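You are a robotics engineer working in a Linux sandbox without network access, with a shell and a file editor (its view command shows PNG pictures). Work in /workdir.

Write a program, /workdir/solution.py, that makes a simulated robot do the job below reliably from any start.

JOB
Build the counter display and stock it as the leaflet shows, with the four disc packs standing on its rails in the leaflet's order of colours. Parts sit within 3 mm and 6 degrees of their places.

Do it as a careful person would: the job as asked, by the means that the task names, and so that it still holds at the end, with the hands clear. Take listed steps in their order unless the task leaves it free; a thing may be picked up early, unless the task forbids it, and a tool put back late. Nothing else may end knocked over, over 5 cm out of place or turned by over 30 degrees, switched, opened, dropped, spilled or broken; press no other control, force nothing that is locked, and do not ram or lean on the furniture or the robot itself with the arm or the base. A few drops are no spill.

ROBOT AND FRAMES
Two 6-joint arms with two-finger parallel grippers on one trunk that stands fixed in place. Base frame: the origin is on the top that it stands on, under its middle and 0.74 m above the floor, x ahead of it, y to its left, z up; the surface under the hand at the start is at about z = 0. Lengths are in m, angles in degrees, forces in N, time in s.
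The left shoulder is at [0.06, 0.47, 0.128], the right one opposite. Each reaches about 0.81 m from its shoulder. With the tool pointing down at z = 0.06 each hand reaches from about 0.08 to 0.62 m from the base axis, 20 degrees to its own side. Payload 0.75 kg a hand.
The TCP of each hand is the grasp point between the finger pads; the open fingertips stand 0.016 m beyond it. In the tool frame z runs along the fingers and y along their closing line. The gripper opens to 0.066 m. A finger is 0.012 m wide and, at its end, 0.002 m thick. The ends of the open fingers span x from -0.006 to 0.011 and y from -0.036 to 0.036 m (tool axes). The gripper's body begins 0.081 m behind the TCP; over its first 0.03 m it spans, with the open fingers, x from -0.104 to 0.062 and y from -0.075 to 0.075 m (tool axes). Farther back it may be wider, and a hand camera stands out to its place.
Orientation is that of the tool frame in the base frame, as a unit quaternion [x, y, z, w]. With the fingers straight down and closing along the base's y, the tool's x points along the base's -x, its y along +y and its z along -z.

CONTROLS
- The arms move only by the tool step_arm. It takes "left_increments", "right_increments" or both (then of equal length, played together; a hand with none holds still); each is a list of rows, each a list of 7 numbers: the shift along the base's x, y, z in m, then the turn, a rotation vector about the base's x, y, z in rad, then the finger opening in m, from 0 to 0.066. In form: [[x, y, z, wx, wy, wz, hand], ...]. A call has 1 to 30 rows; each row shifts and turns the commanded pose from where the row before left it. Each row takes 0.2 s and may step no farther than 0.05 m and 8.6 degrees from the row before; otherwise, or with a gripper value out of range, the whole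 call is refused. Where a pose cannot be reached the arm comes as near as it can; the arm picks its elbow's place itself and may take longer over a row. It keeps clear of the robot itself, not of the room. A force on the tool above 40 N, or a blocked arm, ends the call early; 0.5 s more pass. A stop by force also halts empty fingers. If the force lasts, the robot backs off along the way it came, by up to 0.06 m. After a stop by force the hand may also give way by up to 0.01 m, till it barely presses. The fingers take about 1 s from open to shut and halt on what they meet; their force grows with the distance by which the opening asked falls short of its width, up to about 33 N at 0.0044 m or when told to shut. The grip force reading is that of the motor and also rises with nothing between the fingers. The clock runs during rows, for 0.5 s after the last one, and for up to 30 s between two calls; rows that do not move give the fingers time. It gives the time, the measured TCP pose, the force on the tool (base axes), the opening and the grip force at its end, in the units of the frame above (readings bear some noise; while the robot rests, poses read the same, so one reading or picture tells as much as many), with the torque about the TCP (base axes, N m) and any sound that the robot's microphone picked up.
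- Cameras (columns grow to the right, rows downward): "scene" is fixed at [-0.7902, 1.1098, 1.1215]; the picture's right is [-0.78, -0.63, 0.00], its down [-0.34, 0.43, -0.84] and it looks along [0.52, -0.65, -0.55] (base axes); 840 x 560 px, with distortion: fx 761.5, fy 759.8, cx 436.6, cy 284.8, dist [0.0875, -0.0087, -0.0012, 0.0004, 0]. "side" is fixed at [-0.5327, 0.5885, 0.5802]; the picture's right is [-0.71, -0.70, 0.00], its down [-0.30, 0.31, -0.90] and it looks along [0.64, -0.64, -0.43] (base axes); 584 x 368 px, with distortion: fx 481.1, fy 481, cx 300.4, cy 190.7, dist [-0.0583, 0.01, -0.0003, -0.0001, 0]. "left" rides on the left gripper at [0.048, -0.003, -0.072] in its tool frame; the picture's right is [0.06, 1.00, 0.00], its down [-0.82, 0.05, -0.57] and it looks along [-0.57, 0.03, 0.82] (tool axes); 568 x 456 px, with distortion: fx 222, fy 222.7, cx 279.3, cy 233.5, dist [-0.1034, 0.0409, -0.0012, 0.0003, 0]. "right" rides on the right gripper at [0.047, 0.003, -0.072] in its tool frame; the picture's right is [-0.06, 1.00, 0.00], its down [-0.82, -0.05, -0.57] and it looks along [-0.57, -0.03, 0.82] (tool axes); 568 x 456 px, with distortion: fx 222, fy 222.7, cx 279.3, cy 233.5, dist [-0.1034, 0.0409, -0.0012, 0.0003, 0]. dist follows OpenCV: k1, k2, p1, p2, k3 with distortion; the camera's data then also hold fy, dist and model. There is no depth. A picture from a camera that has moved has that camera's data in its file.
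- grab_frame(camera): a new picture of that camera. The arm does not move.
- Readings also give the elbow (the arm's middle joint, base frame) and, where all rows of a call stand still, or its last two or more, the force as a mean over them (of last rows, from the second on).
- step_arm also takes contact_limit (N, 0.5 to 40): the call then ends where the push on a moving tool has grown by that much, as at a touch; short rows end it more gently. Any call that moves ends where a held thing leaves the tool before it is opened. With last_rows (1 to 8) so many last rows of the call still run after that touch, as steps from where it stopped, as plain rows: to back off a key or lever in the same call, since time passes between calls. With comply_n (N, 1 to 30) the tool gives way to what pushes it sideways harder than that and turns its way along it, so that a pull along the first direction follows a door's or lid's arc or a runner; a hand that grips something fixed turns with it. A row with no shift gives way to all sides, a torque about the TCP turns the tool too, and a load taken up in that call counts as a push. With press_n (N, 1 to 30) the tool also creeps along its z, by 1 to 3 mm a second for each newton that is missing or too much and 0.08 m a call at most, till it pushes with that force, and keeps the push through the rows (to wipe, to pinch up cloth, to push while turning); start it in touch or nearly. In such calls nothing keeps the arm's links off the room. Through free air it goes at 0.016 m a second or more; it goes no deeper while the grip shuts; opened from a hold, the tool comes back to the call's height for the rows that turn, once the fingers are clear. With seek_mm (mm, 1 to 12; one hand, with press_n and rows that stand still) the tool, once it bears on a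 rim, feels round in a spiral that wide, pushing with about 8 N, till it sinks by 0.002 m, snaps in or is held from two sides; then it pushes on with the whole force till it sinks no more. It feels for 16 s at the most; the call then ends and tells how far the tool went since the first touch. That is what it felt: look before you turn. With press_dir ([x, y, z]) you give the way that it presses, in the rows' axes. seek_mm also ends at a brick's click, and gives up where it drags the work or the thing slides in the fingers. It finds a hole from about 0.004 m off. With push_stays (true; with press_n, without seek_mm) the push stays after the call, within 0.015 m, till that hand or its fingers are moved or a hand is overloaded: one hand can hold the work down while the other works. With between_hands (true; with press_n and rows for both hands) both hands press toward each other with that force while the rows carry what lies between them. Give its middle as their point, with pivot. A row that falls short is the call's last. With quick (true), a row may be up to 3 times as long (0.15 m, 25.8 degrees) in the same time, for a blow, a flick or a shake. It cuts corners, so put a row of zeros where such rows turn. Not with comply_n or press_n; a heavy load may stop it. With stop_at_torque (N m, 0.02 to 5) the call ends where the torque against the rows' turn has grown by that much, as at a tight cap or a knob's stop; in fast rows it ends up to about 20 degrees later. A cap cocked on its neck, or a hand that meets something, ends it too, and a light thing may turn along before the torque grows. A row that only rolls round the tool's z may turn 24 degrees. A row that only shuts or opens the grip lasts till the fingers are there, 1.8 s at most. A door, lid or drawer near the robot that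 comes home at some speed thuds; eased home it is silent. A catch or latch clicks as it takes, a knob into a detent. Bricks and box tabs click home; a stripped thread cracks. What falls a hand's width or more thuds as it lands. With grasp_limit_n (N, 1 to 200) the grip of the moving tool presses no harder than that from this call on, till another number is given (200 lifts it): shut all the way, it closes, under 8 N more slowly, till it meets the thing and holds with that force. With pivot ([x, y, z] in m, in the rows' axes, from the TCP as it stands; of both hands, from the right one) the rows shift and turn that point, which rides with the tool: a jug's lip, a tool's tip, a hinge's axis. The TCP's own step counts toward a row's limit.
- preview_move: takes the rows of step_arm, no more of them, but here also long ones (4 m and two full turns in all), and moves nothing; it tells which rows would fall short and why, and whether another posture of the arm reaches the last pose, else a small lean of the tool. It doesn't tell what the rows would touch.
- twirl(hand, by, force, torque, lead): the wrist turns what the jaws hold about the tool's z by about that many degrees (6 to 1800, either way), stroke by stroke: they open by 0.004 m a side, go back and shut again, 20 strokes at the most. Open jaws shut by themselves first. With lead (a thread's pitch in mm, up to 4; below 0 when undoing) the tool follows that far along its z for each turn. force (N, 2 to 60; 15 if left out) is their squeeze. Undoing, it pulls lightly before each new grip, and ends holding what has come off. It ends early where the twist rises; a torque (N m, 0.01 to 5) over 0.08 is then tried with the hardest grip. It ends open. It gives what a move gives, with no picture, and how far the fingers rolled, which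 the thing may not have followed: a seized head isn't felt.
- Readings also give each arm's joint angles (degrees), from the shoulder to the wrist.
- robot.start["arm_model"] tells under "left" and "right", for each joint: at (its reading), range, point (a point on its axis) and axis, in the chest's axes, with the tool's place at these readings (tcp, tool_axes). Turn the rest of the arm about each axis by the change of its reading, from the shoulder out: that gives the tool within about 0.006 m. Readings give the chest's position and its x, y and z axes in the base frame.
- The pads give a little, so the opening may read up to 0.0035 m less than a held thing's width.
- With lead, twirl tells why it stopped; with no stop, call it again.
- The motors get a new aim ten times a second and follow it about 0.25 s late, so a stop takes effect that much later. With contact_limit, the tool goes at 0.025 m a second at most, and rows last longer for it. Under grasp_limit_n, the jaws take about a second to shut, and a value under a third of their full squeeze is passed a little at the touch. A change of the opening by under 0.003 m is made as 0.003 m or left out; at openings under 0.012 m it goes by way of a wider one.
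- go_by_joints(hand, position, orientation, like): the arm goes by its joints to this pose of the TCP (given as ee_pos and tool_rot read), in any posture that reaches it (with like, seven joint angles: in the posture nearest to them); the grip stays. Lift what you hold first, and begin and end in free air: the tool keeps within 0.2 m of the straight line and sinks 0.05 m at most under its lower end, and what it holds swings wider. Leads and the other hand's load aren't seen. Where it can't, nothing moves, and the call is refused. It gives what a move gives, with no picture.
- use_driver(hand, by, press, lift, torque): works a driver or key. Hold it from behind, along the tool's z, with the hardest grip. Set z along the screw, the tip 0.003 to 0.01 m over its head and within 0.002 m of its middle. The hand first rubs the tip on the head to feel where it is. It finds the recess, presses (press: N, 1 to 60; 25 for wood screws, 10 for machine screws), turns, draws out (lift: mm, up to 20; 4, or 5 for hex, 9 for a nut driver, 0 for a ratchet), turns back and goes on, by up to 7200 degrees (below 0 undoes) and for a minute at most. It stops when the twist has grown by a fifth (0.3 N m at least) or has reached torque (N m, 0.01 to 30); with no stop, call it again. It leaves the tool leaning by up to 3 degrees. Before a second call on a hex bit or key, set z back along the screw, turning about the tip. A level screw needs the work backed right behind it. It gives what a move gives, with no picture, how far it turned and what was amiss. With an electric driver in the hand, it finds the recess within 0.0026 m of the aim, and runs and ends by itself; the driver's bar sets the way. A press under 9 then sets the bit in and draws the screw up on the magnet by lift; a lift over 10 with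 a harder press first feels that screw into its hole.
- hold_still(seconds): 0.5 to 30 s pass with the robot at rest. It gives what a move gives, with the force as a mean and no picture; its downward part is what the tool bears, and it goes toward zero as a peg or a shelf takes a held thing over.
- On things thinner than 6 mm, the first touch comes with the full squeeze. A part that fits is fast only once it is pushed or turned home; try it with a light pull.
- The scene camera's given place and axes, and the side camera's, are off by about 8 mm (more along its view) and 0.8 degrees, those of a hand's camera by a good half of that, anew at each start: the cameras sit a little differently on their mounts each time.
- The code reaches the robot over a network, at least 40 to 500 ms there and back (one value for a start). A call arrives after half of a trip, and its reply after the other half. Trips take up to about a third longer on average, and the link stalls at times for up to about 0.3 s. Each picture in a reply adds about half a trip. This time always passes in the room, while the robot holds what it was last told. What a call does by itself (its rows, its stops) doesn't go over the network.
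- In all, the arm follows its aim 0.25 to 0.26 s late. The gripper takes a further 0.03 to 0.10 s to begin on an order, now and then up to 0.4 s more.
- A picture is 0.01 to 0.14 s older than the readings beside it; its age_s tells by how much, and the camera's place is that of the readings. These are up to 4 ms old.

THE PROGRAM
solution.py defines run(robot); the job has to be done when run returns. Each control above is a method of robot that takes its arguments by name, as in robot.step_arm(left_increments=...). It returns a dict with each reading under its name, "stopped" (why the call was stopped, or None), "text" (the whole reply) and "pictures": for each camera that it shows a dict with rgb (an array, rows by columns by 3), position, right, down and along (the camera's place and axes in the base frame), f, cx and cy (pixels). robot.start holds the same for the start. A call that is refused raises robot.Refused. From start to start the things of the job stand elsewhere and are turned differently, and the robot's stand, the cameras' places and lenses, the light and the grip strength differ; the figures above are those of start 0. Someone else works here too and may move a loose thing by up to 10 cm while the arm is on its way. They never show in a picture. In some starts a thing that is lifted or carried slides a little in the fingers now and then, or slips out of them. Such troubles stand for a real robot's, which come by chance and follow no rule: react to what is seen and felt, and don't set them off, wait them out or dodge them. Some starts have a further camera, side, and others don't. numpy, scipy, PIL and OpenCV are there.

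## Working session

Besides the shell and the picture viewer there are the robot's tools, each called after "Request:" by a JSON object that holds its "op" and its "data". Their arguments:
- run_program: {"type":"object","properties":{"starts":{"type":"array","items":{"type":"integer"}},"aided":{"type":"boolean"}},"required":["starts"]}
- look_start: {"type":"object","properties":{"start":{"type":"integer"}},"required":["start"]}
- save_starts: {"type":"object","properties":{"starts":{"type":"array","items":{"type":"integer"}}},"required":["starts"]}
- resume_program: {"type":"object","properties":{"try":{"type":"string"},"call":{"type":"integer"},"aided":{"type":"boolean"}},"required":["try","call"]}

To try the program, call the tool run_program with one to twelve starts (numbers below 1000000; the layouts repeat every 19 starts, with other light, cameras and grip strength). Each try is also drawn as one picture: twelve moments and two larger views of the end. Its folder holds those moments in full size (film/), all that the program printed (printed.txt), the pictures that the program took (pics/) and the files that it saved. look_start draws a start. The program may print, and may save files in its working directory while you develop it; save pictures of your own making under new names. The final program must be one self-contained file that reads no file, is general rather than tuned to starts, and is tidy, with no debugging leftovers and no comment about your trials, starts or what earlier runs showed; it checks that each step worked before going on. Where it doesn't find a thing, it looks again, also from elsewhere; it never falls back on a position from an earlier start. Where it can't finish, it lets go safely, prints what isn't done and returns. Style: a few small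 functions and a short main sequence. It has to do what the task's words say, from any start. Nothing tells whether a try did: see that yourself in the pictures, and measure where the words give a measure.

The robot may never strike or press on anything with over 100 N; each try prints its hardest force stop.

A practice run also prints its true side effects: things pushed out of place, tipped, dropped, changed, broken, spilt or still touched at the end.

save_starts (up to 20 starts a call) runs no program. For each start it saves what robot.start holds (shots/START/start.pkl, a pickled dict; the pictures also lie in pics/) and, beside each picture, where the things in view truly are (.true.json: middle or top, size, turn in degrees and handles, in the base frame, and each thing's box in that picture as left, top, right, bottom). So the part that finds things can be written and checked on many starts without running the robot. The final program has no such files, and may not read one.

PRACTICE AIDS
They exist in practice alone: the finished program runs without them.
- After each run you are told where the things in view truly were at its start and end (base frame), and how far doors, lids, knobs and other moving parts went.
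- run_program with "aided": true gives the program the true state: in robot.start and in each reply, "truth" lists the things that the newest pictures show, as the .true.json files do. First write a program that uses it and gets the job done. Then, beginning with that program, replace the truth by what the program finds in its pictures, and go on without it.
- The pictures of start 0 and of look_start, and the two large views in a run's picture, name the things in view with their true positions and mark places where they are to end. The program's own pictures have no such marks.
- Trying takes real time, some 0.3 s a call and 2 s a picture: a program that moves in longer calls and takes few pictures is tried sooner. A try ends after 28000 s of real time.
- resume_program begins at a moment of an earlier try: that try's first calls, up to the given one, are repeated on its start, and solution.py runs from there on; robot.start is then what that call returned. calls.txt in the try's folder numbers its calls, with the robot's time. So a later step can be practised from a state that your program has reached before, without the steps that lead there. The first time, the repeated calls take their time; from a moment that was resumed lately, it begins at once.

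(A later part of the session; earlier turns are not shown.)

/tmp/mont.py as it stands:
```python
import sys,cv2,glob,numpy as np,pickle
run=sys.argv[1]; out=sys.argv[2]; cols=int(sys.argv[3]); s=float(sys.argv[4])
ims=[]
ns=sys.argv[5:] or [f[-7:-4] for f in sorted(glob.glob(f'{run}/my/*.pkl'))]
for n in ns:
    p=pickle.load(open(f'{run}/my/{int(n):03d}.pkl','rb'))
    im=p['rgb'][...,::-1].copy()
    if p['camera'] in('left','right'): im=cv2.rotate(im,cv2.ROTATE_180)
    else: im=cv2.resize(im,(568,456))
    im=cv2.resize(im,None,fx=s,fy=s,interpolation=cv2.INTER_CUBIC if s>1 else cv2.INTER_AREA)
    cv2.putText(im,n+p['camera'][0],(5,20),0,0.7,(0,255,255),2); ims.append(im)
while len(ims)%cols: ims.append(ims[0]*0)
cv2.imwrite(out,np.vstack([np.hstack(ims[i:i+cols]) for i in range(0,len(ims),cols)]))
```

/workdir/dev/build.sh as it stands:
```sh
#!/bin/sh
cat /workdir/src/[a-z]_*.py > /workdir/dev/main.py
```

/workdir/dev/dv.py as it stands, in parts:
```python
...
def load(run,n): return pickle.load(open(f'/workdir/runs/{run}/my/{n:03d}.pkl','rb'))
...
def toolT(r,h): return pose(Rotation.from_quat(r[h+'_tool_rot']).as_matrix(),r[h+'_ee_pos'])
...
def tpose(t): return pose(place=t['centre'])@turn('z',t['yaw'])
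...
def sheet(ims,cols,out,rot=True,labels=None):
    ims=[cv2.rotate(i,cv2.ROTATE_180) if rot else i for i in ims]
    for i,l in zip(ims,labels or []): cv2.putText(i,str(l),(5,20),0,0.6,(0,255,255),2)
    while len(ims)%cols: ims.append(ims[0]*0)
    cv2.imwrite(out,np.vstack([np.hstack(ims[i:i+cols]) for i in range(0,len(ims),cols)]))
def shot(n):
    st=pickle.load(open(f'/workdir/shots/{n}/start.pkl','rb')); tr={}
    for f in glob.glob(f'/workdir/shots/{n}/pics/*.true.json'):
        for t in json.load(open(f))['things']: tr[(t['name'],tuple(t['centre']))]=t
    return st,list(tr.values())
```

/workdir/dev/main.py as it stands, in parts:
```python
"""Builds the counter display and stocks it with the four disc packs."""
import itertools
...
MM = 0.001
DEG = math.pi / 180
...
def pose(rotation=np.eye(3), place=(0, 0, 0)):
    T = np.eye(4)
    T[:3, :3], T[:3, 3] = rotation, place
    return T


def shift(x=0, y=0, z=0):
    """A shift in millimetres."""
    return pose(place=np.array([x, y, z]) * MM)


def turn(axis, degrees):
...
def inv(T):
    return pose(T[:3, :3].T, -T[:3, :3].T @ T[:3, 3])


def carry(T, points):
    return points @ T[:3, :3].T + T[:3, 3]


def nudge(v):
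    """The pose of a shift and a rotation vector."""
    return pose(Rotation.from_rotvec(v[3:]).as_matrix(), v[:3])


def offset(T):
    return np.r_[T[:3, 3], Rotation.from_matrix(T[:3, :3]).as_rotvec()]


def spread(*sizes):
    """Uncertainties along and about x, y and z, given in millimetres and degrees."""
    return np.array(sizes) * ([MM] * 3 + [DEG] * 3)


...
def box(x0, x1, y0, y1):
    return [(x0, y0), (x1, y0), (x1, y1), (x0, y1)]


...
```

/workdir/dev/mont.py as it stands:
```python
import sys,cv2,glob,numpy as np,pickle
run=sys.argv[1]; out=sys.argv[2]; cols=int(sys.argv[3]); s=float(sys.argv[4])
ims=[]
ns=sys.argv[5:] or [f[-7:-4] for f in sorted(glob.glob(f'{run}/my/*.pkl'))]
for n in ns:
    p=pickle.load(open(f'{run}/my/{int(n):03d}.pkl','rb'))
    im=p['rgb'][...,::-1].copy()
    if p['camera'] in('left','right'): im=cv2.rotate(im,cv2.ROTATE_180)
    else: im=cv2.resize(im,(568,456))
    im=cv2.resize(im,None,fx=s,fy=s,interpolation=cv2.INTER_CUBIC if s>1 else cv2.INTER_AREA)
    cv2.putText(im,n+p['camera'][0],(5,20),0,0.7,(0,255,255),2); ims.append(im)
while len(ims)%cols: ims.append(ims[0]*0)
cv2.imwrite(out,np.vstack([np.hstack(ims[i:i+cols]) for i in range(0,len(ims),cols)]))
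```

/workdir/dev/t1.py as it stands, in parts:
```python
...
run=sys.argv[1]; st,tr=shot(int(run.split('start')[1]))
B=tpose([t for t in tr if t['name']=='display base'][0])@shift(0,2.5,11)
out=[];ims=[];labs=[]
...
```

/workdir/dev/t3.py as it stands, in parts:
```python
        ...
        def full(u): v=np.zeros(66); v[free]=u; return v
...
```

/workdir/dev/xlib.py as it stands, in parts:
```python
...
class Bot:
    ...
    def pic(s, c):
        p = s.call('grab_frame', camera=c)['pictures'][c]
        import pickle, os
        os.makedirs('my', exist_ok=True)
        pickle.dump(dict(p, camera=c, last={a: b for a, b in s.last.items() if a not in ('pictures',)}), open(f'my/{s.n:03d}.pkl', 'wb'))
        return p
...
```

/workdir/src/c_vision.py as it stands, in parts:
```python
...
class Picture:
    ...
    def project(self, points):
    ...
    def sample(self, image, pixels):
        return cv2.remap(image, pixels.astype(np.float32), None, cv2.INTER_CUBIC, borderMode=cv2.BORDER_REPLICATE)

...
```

View /workdir/v/a.png

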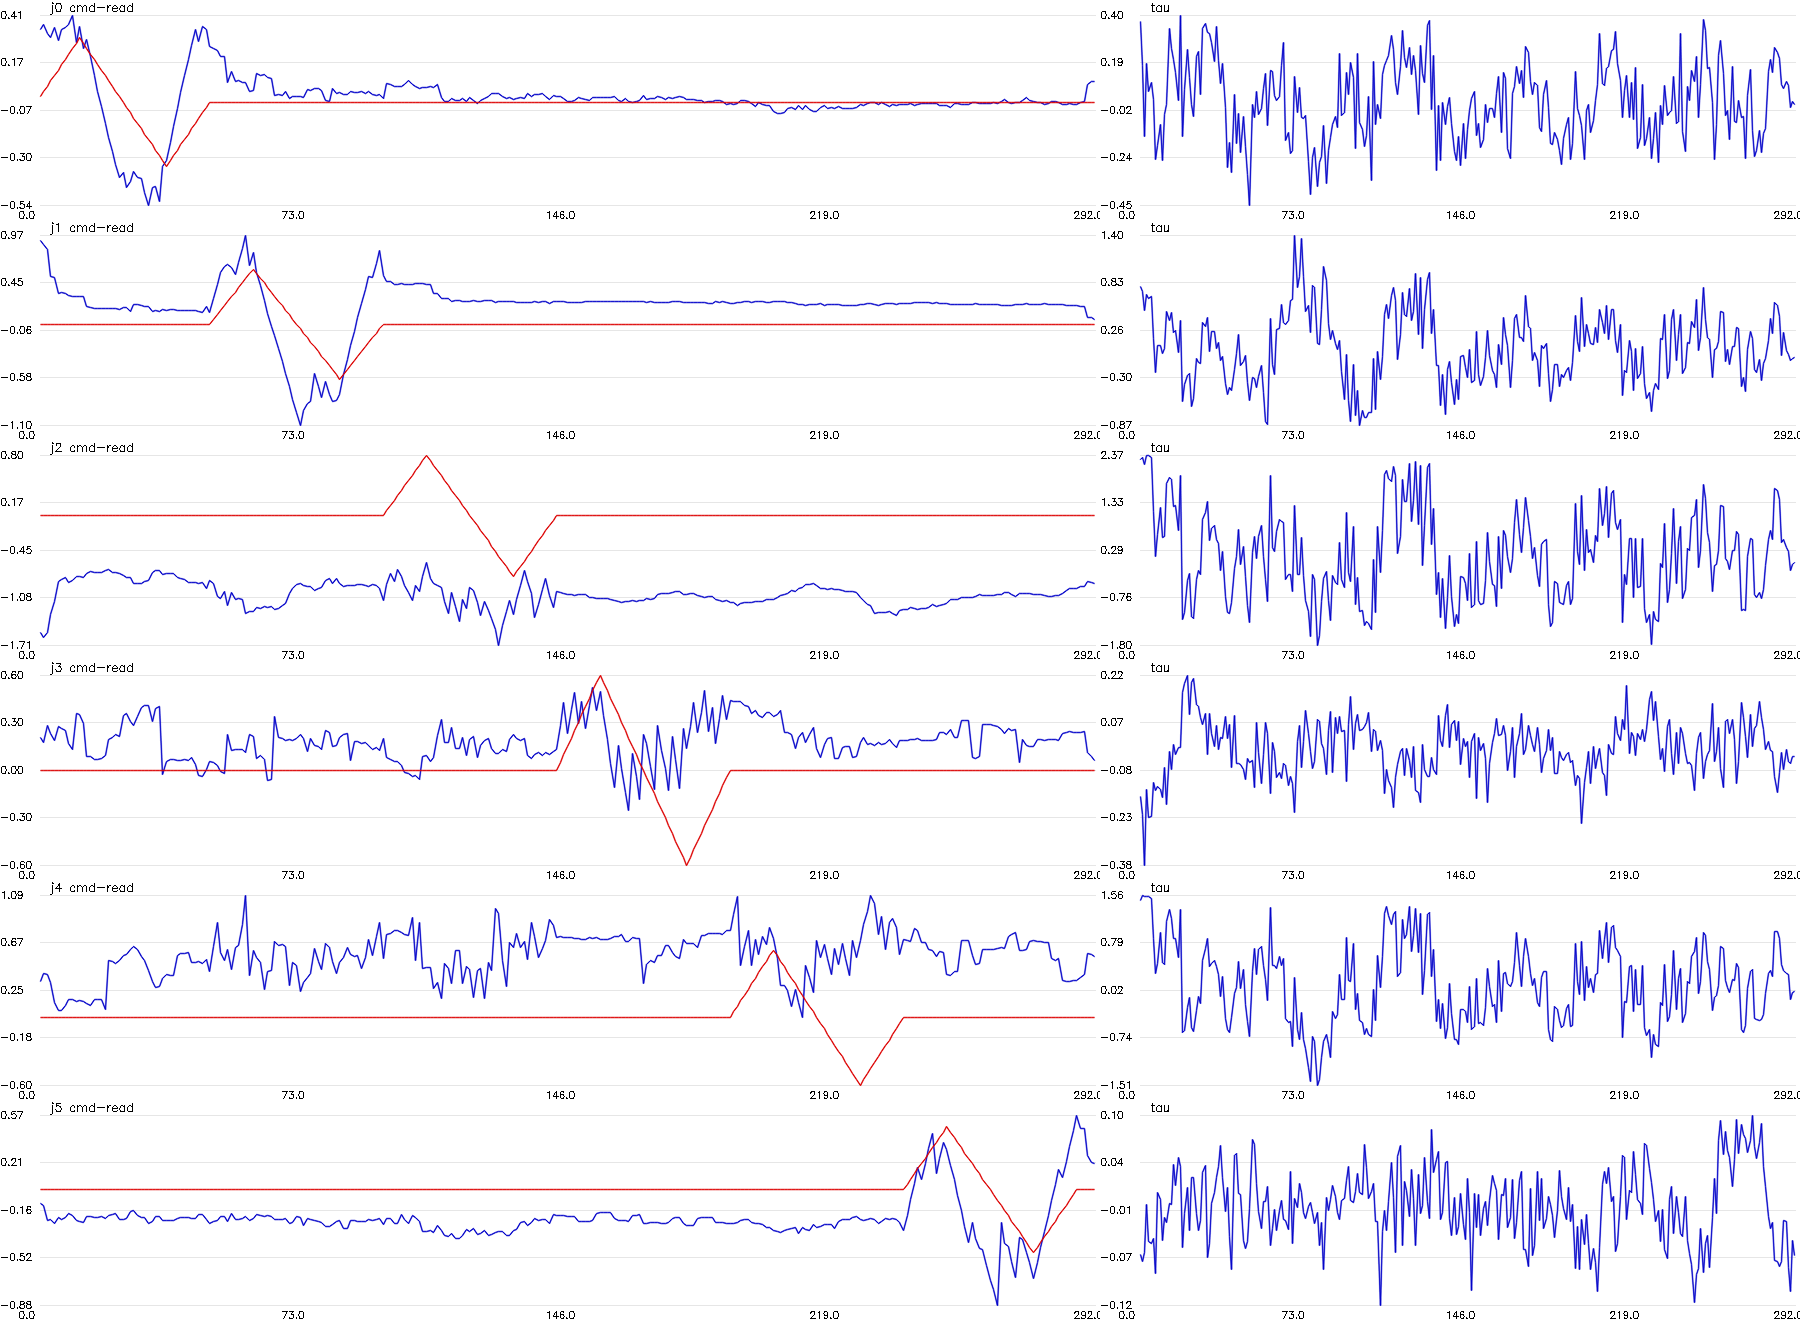

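```bash
cd /workdir/dev; cat > maps.py <<'EOF'
from dv import *
ims=[]
for n in range(19):
    tr={}
    for k in (n,n+19):
        for t in shot(k)[1]: tr[(t['name'],tuple(t['centre']))]=t
    s=420; im=np.full((310,460,3),255,np.uint8); f=lambda p:(int(230-p[1]*s),int(295-p[0]*s))
    for sg in (1,-1): cv2.circle(im,f((0.06,0.47*sg)),int(0.573*s),(200,200,255),1); cv2.circle(im,f((0.06,0.47*sg)),int(.1*s),(0,0,0),1)
    cv2.circle(im,f((0,0)),int(.05*s),(0,0,0),1)
    for t in tr.values():
        T=tpose(t); a,b=np.array(t['size'][:2])/2
        col={'disc pack':(200,0,200),'display base':(0,70,140),'header sign':(0,0,255),'price tag':(255,0,0)}.get(t['name'],(90,90,90))
        cv2.polylines(im,[np.array([f(carry(T,np.array([x,y,0]))) for x,y in box(-a,a,-b,b)])],True,col,1,cv2.LINE_AA)
        if t['name']=='display base':
            cv2.circle(im,f(carry(T,np.array([0,-0.059,0]))),3,(255,0,0),-1)
            for x in (-.097,.097): cv2.line(im,f(carry(T,np.array([x,-0.028,0]))),f(carry(T,np.array([x,0.032,0]))),col,3)
        if t['name']=='disc pack' and t['tilt']: cv2.putText(im,str(t['tilt']),f(t['centre']),0,.4,(0,0,0))
    cv2.putText(im,str(n),(5,20),0,.7,(0,0,0),2); cv2.rectangle(im,(0,0),(459,309),(0,0,0)); ims.append(im)
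sheet(ims,4,'../v/a.png',rot=False)
EOF
python3 maps.py
```

```text
(no output)
```

View /workdir/v/a.png

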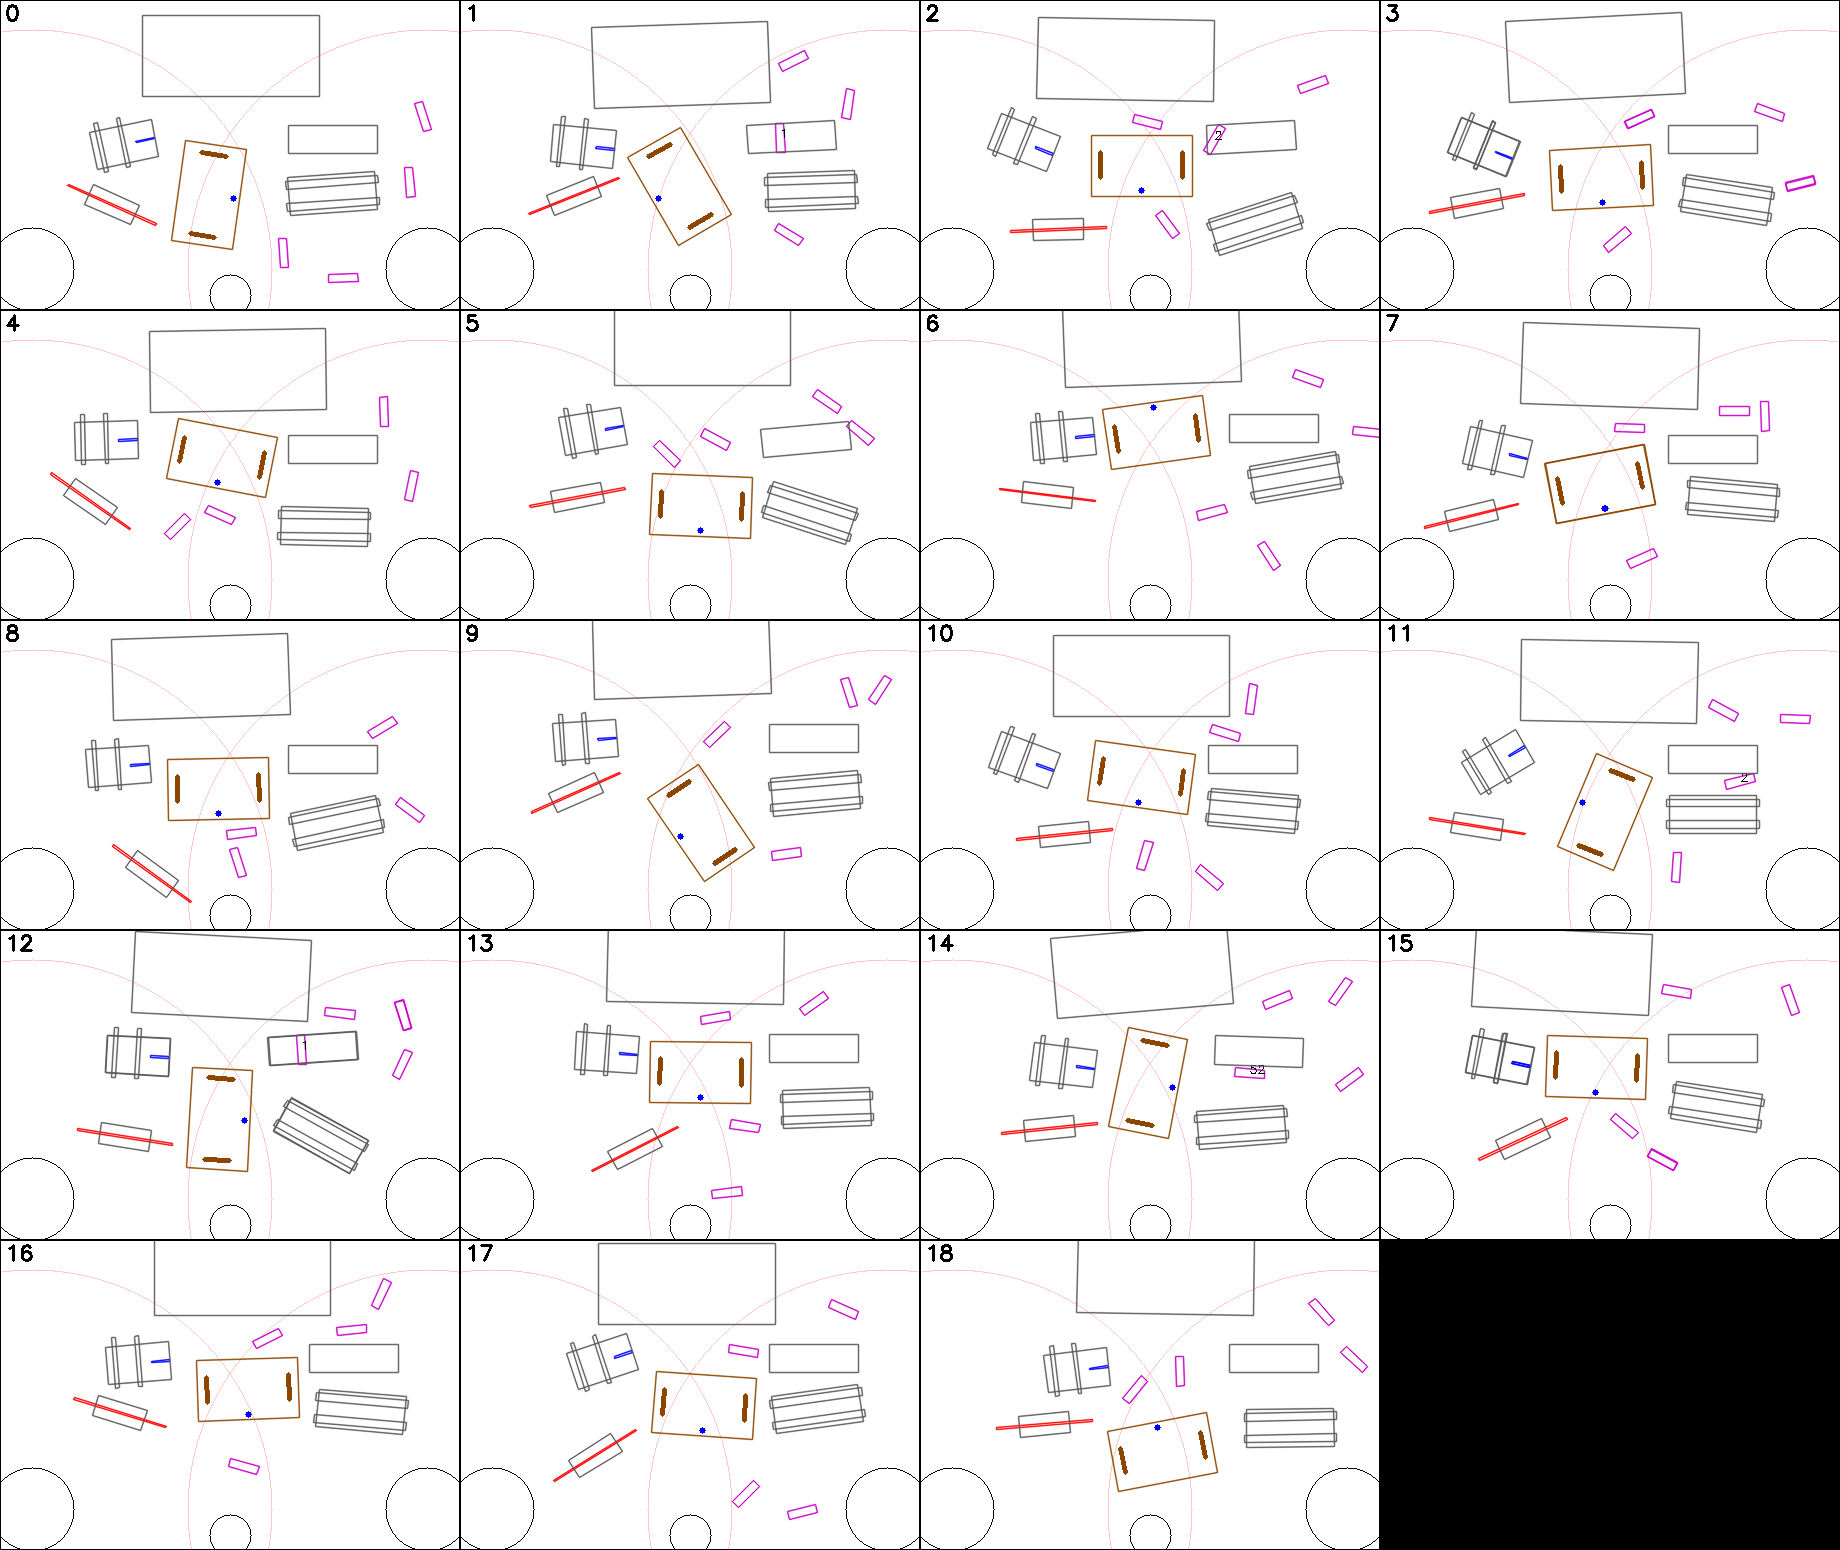

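```bash
cd /workdir/src; cat > d_kin.py <<'EOF'

# ---------------------------------------------------------------- arms

UPPER_ARM, FOREARM, HAND = 305.94, 300.0, 200.0
JOINT_LIMITS = np.array([(-170, 170), (-88, 78), (16, 160), (-170, 170), (8, 122), (-170, 170)])
ERROR_SIZES = np.r_[spread(5, 5, 8, 0.5, 0.5, 0.5), spread(5, 5, 0.3, 0.3, 0.3, 0.3), 2, 1, 1, 3, 2, 1]


def forward(joints):
    """The tool's pose in the shoulder's frame."""
    return (turn("z", joints[0]) @ turn("y", joints[1]) @ shift(z=UPPER_ARM) @ turn("y", joints[2]) @ shift(z=FOREARM)
            @ turn("z", joints[3]) @ turn("y", joints[4]) @ turn("z", joints[5]) @ shift(z=HAND))


def backward(T):
    """The joint angles for a pose in the shoulder's frame; the elbow is straight where it is too far."""
    x, y, z = T[:3, 3] / MM - HAND * T[:3, 2]
    bend = math.acos(min(1, max(-1, (x * x + y * y + z * z - UPPER_ARM ** 2 - FOREARM ** 2) / (2 * UPPER_ARM * FOREARM))))
    lean = math.atan2(math.hypot(x, y), z) - math.atan2(FOREARM * math.sin(bend), UPPER_ARM + FOREARM * math.cos(bend))
    waist = math.atan2(y, x)
    M = (turn("z", waist / DEG) @ turn("y", (lean + bend) / DEG)).T @ T
    return np.degrees([waist, lean, bend, math.atan2(M[1, 2], M[0, 2]), math.acos(min(1, max(-1, M[2, 2]))),
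                       math.atan2(M[2, 1], -M[2, 0])])


def camera_pose(data):
    return pose(Rotation.from_matrix(np.c_[data["right"], data["down"], data["along"]]).as_matrix(), data["position"])


class Model:
    """Where an arm's tool and camera truly are at given joint readings."""

    def __init__(self, shoulder, mount, errors=np.zeros(18)):
        self.mount = mount @ nudge(errors[:6])
        self.stand = shoulder @ nudge(errors[6:12])
        self.zeros = errors[12:]

    def tool(self, joints):
        return self.stand @ forward(joints + self.zeros)

    def joints(self, tool):
        return backward(inv(self.stand) @ tool) - self.zeros

EOF
cd ../dev; ./build.sh; cat > t4.py <<'EOF'
from dv import *
S6=spread(1,1,1,1,1,1)
def shoulder(h): return shift(60,470 if h=='left' else -470,128)
def calib(run):
  B,out=pickle.load(open(f'/workdir/v/{run}.pkl','rb')); ms={}
  for h in ('left','right'):
    o=[x for x in out if x[1]==h][:23]; M0=o[0][5]
    qs=[backward(inv(shoulder(h))@x[7]@inv(M0)) for x in o]
    def res(u):
        m=Model(shoulder(h),M0,u*ERROR_SIZES)
        return np.r_[np.concatenate([offset(inv(m.tool(q)@m.mount@shift(z=120))@B@inv(x[3])@shift(z=120))/spread(.4,.4,.4,.12,.12,.12) for x,q in zip(o,qs)]),u]
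    r=least_squares(res,np.zeros(18),loss='soft_l1'); print(h,r.x.round(1),np.sqrt((r.fun**2).mean()))
    ms[h]=(Model(shoulder(h),M0,r.x*ERROR_SIZES),M0)
  return ms
def cpic(ms,p):
    h=p['camera']; m,M0=ms[h]; T=m.tool(backward(inv(shoulder(h))@camera_pose(p)@inv(M0)))
    return Picture(p,T@m.mount,T,p['last'][h+'_opening'])
if __name__=='__main__':
    for run in ('009_start3','009_start26'): pickle.dump(calib(run),open(f'/workdir/v/cal{run[9:]}.pkl','wb'))
EOF
python3 t4.py
cat > rv.py <<'EOF'
from t4 import *
def rect(pic,F,xr,yr,s=4,grid=10,gamma=0.7):
    X,Y=np.meshgrid(np.arange(xr[0],xr[1],1/s),np.arange(yr[1],yr[0],-1/s))
    im=pic.sample(pic.rgb,pic.project(carry(F,np.stack([X,Y,0*X],-1)*MM)))[...,::-1]
    im=np.ascontiguousarray((255*(im.clip(0,255)/255)**gamma).astype(np.uint8))
    for x in range(-(-xr[0]//grid)*grid,xr[1],grid):
        if x%(2*grid)==0 or s*grid>35: cv2.putText(im,str(x),(int((x-xr[0])*s)-8,10),0,0.35,(0,255,255))
        for y in range(-(-yr[0]//grid)*grid,yr[1],grid): cv2.circle(im,(int((x-xr[0])*s),int((yr[1]-y)*s)),1,(0,255,0),-1)
    for y in range(-(-yr[0]//grid)*grid,yr[1],grid): cv2.putText(im,str(y),(0,int((yr[1]-y)*s)+3),0,0.35,(0,255,255))
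    return im
ms=pickle.load(open('/workdir/v/cal3.pkl','rb')); tr=shot(3)[1]
def T(name,k=0): return tpose([t for t in tr if t['name']==name][k])
def P(n,run='007_start3'): return cpic(ms,load(run,n))
EOF
python3 -c "
from rv import *
F=T('rail rest')
ims=[rect(P(n),F@shift(z=z),(-125,125),(-55,55),3.6) for n,z in ((3,8),(5,8),(7,8),(9,8),(3,11),(11,11),(3,-7),(13,11))]
sheet(ims,2,'../v/a.png',rot=False)
"
```

```text
left [-0.5  0.1  0.2  0.8 -0.1 -0.6  1.3  0.7  0.3 -0.8 -0.2  0.1  0.4  0.1  0.1 -1.   0.7 -1.2] 0.7414468505478335
right [ 0.7  0.7  0.1 -1.1  0.5 -0.1  0.   0.5  0.4 -0.6 -0.1  0.   0.1  0.1 -0.  -0.7  0.4 -0.8] 0.9336826236521484
left [ 0.1  1.1  0.6 -0.2 -0.8 -0.6 -0.3  0.5  0.6 -1.1 -1.1  0.1  0.7  0.3  0.2 -1.2  0.  -0.1] 0.6566150341020058
right [ 1.2  1.1 -0.5  0.5 -0.4 -0.5 -1.2  0.8  0.1 -0.5 -1.2  0.1  0.6  0.4 -0.  -1.2 -1.5 -0.2] 0.8692824769521875
```

View /workdir/v/a.png

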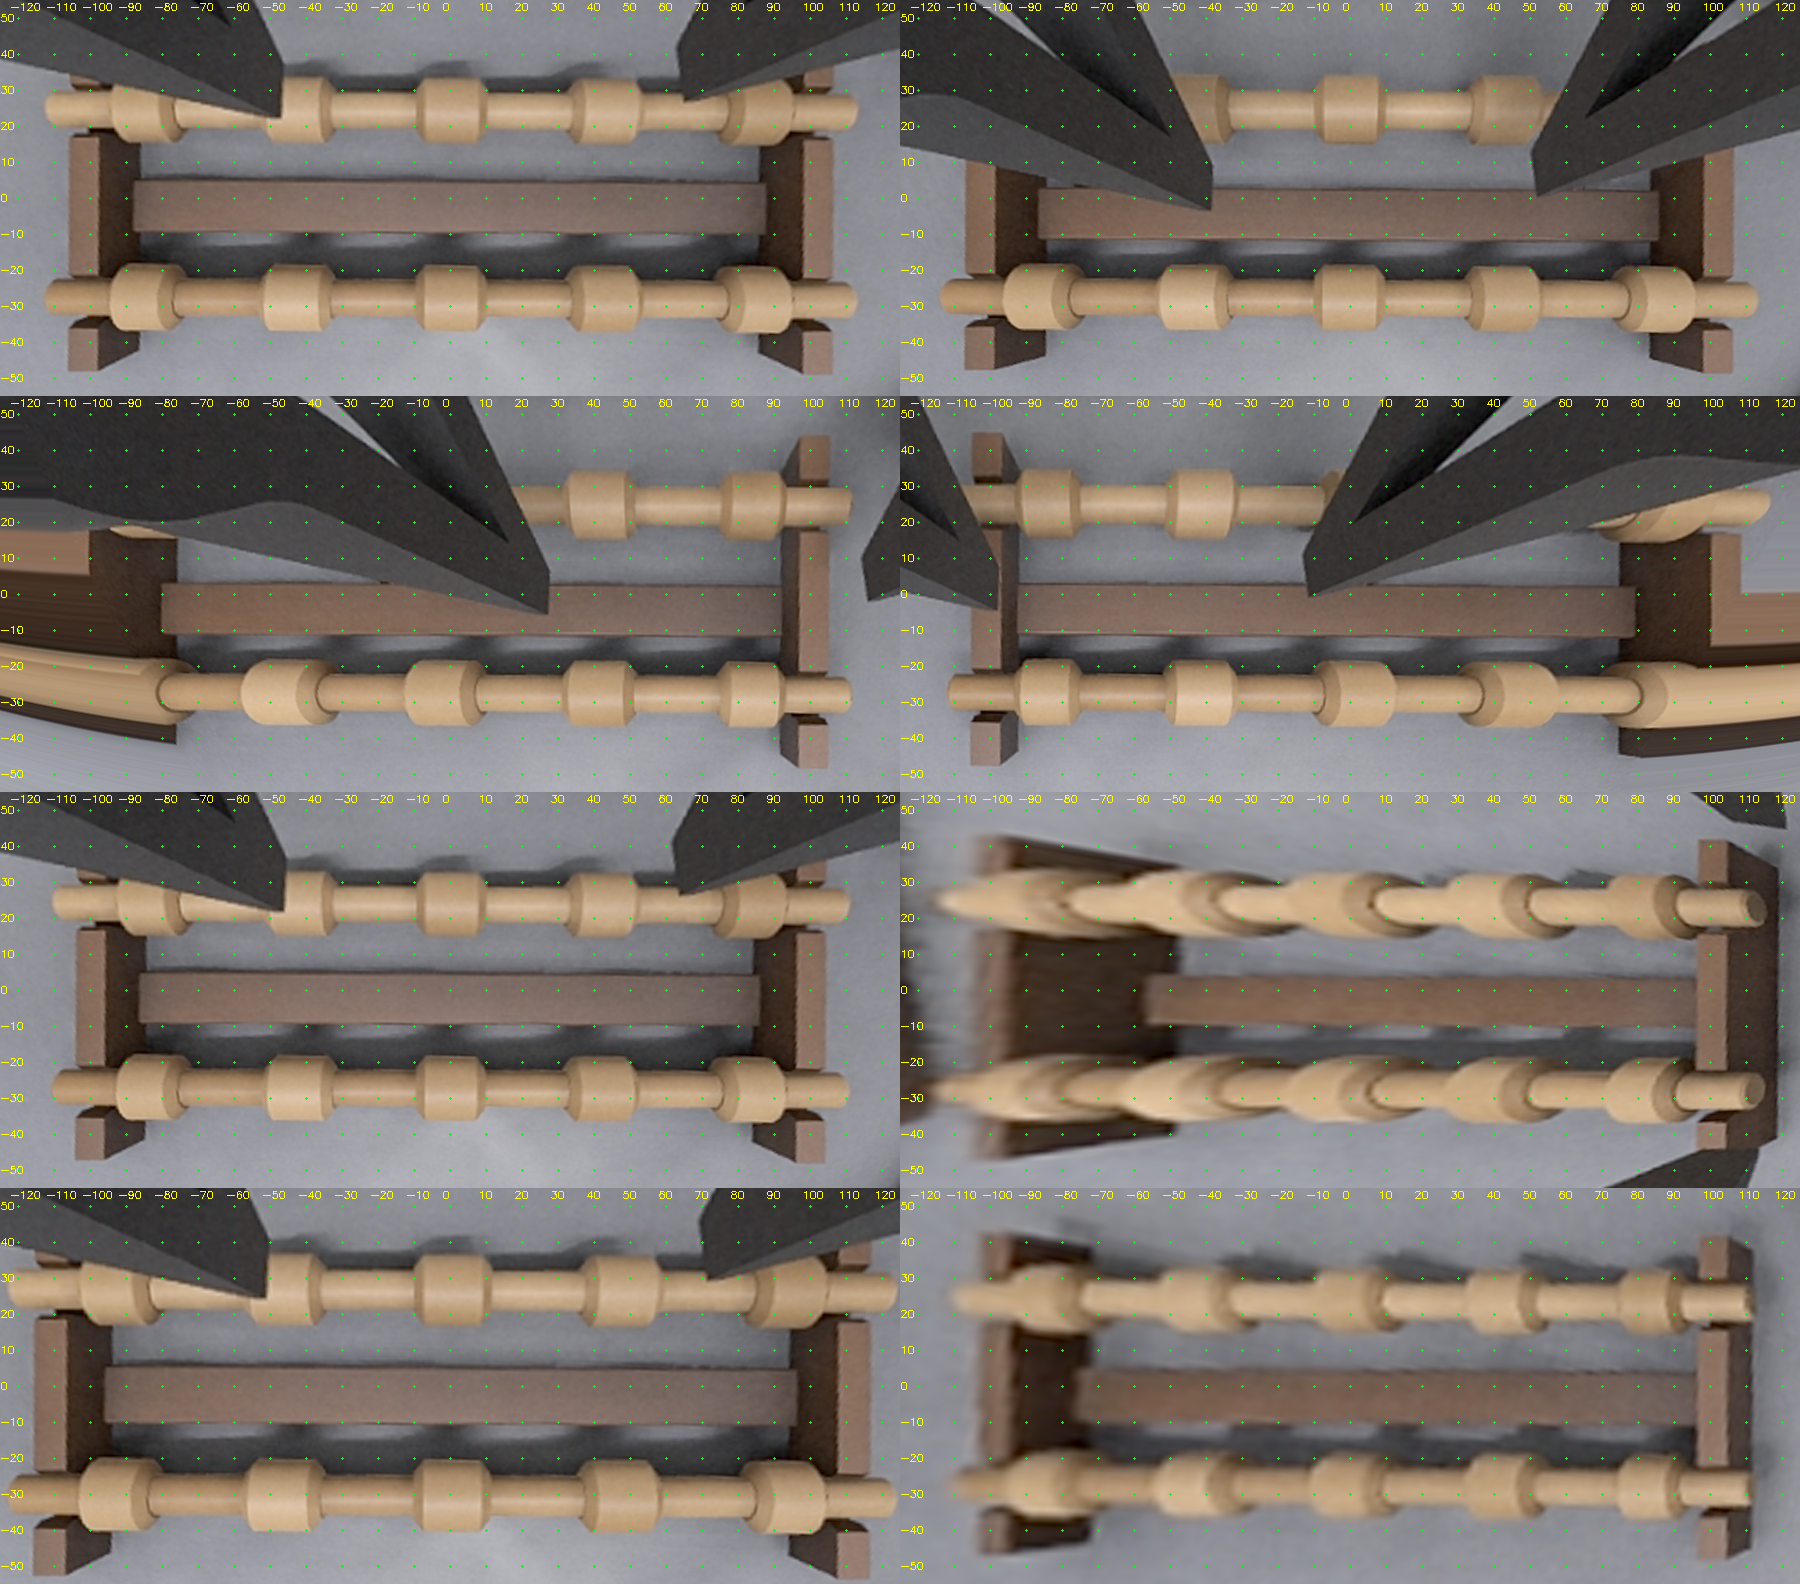

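```bash
cd /workdir/dev; python3 -c "
from rv import *
F=T('parts rack')
FS=T('sign rest'); FP=T('pack rest'); 
ims=[rect(P(n),F@shift(z=10),(-90,90),(-60,60),3.3) for n in (62,78,80)]
ims+=[rect(P(n),FS@shift(z=8),(-90,90),(-60,60),3.3) for n in (89,98)]+[rect(P(21),FP@shift(z=6.5),(-120,120),(-80,80),3.3*.75)]
ims=[cv2.resize(i,(594,396)) for i in ims]
sheet(ims,3,'../v/a.png',rot=False)
"; cd ..; python3 dev/mont.py runs/007_start3 v/m.png 4 0.8 62 67 71 78 80 82 17 91; python3 dev/mont.py runs/009_start3 v/b.png 3 1.0 225 227 229 231 234 236
```

```text
Traceback (most recent call last):
  File "/workdir/dev/mont.py", line 6, in <module>
    p=pickle.load(open(f'{run}/my/{int(n):03d}.pkl','rb'))
                  ~~~~^^^^^^^^^^^^^^^^^^^^^^^^^^^^^^^^^^^
FileNotFoundError: [Errno 2] No such file or directory: 'runs/007_start3/my/091.pkl'
```

View /workdir/v/a.png

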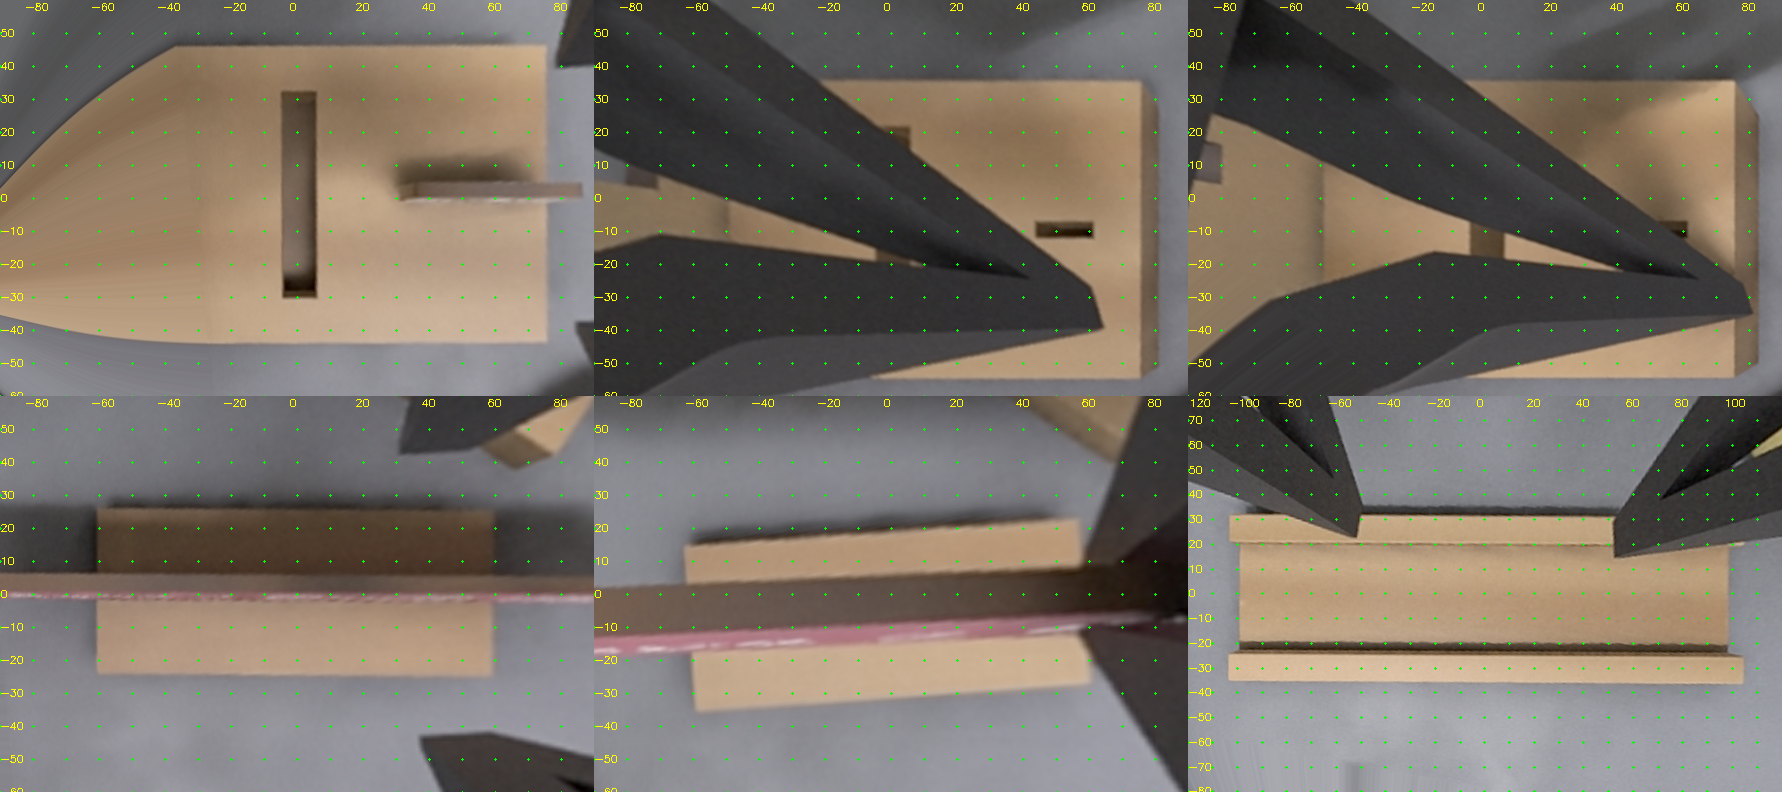

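View /workdir/v/b.png

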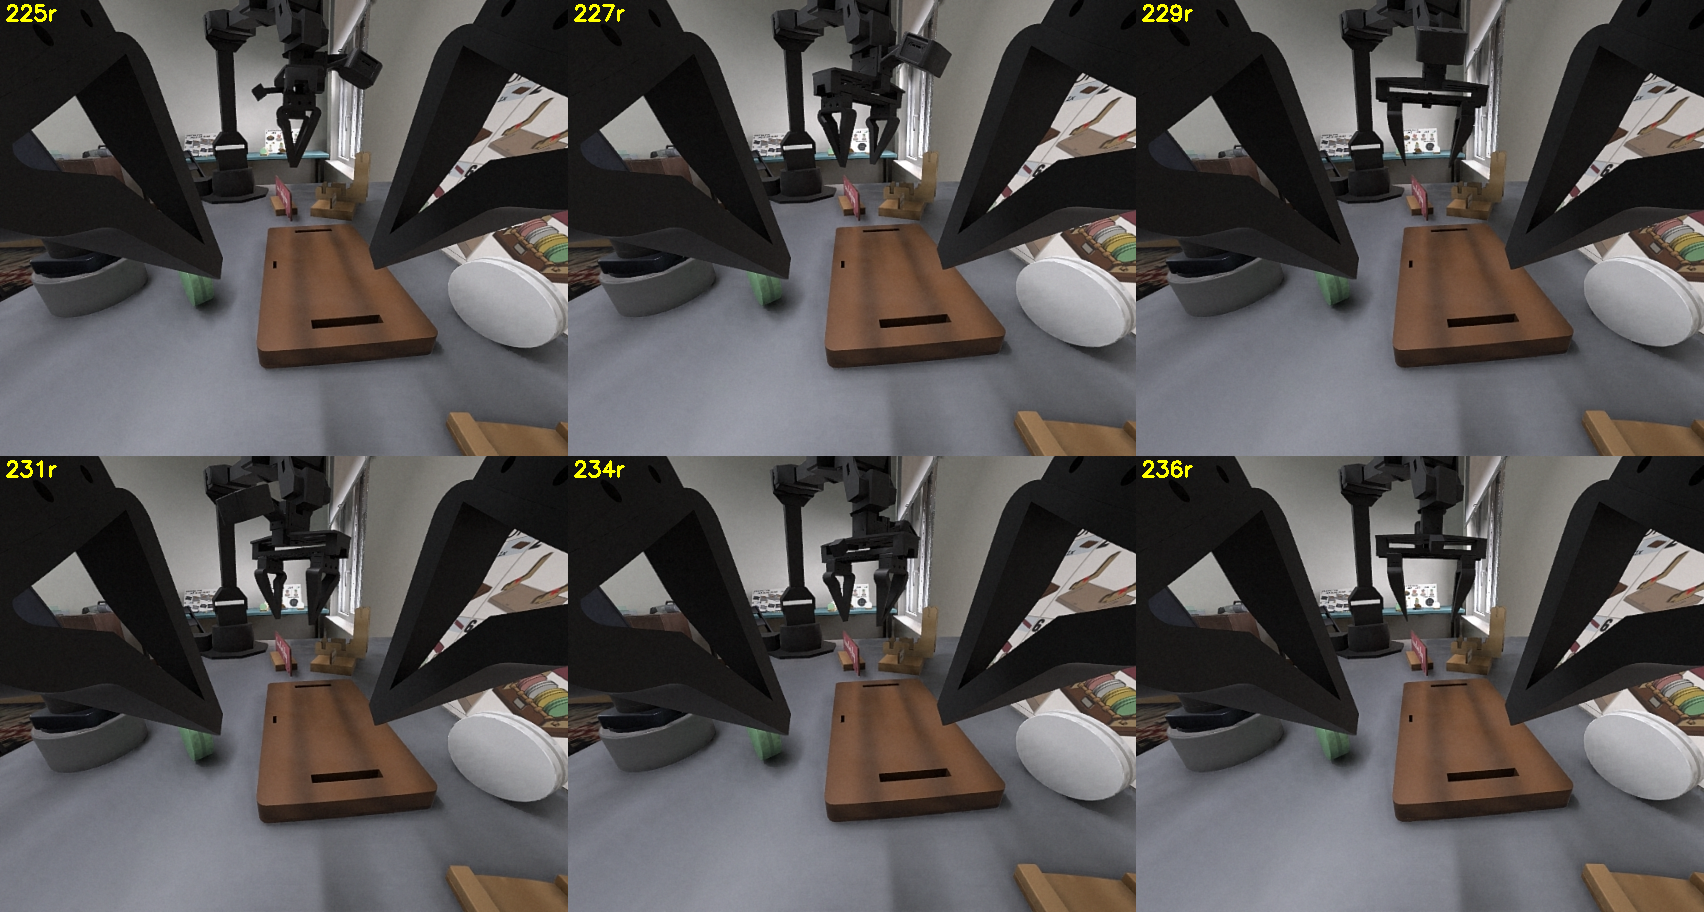

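```bash
cd /workdir/dev; python3 -c "
from rv import *
ims=[]
for n,F in ((225,turn('x',-90)),(229,turn('z',90)@turn('x',-90)),(236,turn('z',90)@turn('x',-90))):
    p=load('009_start3',n); L=ms['left'][0].tool(backward(inv(shoulder('left'))@toolT(p['last'],'left')))
    ims.append(rect(cpic(ms,p),L@F,(-120,110),(-30,200),2.6,gamma=0.45))
sheet(ims,3,'../v/a.png',rot=False)
"; cd ..; ls runs/007_start3/my runs/004_start10/my | tr '\n' ' '; python3 dev/mont.py runs/007_start3 v/m.png 4 0.8 62 67 71 78 80 82 17 89
```

```text
runs/007_start3/my: 003.pkl 005.pkl 007.pkl 009.pkl 011.pkl 013.pkl 015.pkl 017.pkl 019.pkl 021.pkl 023.pkl 029.pkl 043.pkl 045.pkl 047.pkl 049.pkl 051.pkl 053.pkl 055.pkl 062.pkl 067.pkl 069.pkl 071.pkl 078.pkl 080.pkl 082.pkl 089.pkl 094.pkl 096.pkl 098.pkl 105.pkl 107.pkl 109.pkl 111.pkl 115.pkl 117.pkl 119.pkl ls: cannot access 'runs/004_start10/my': No such file or directory
```

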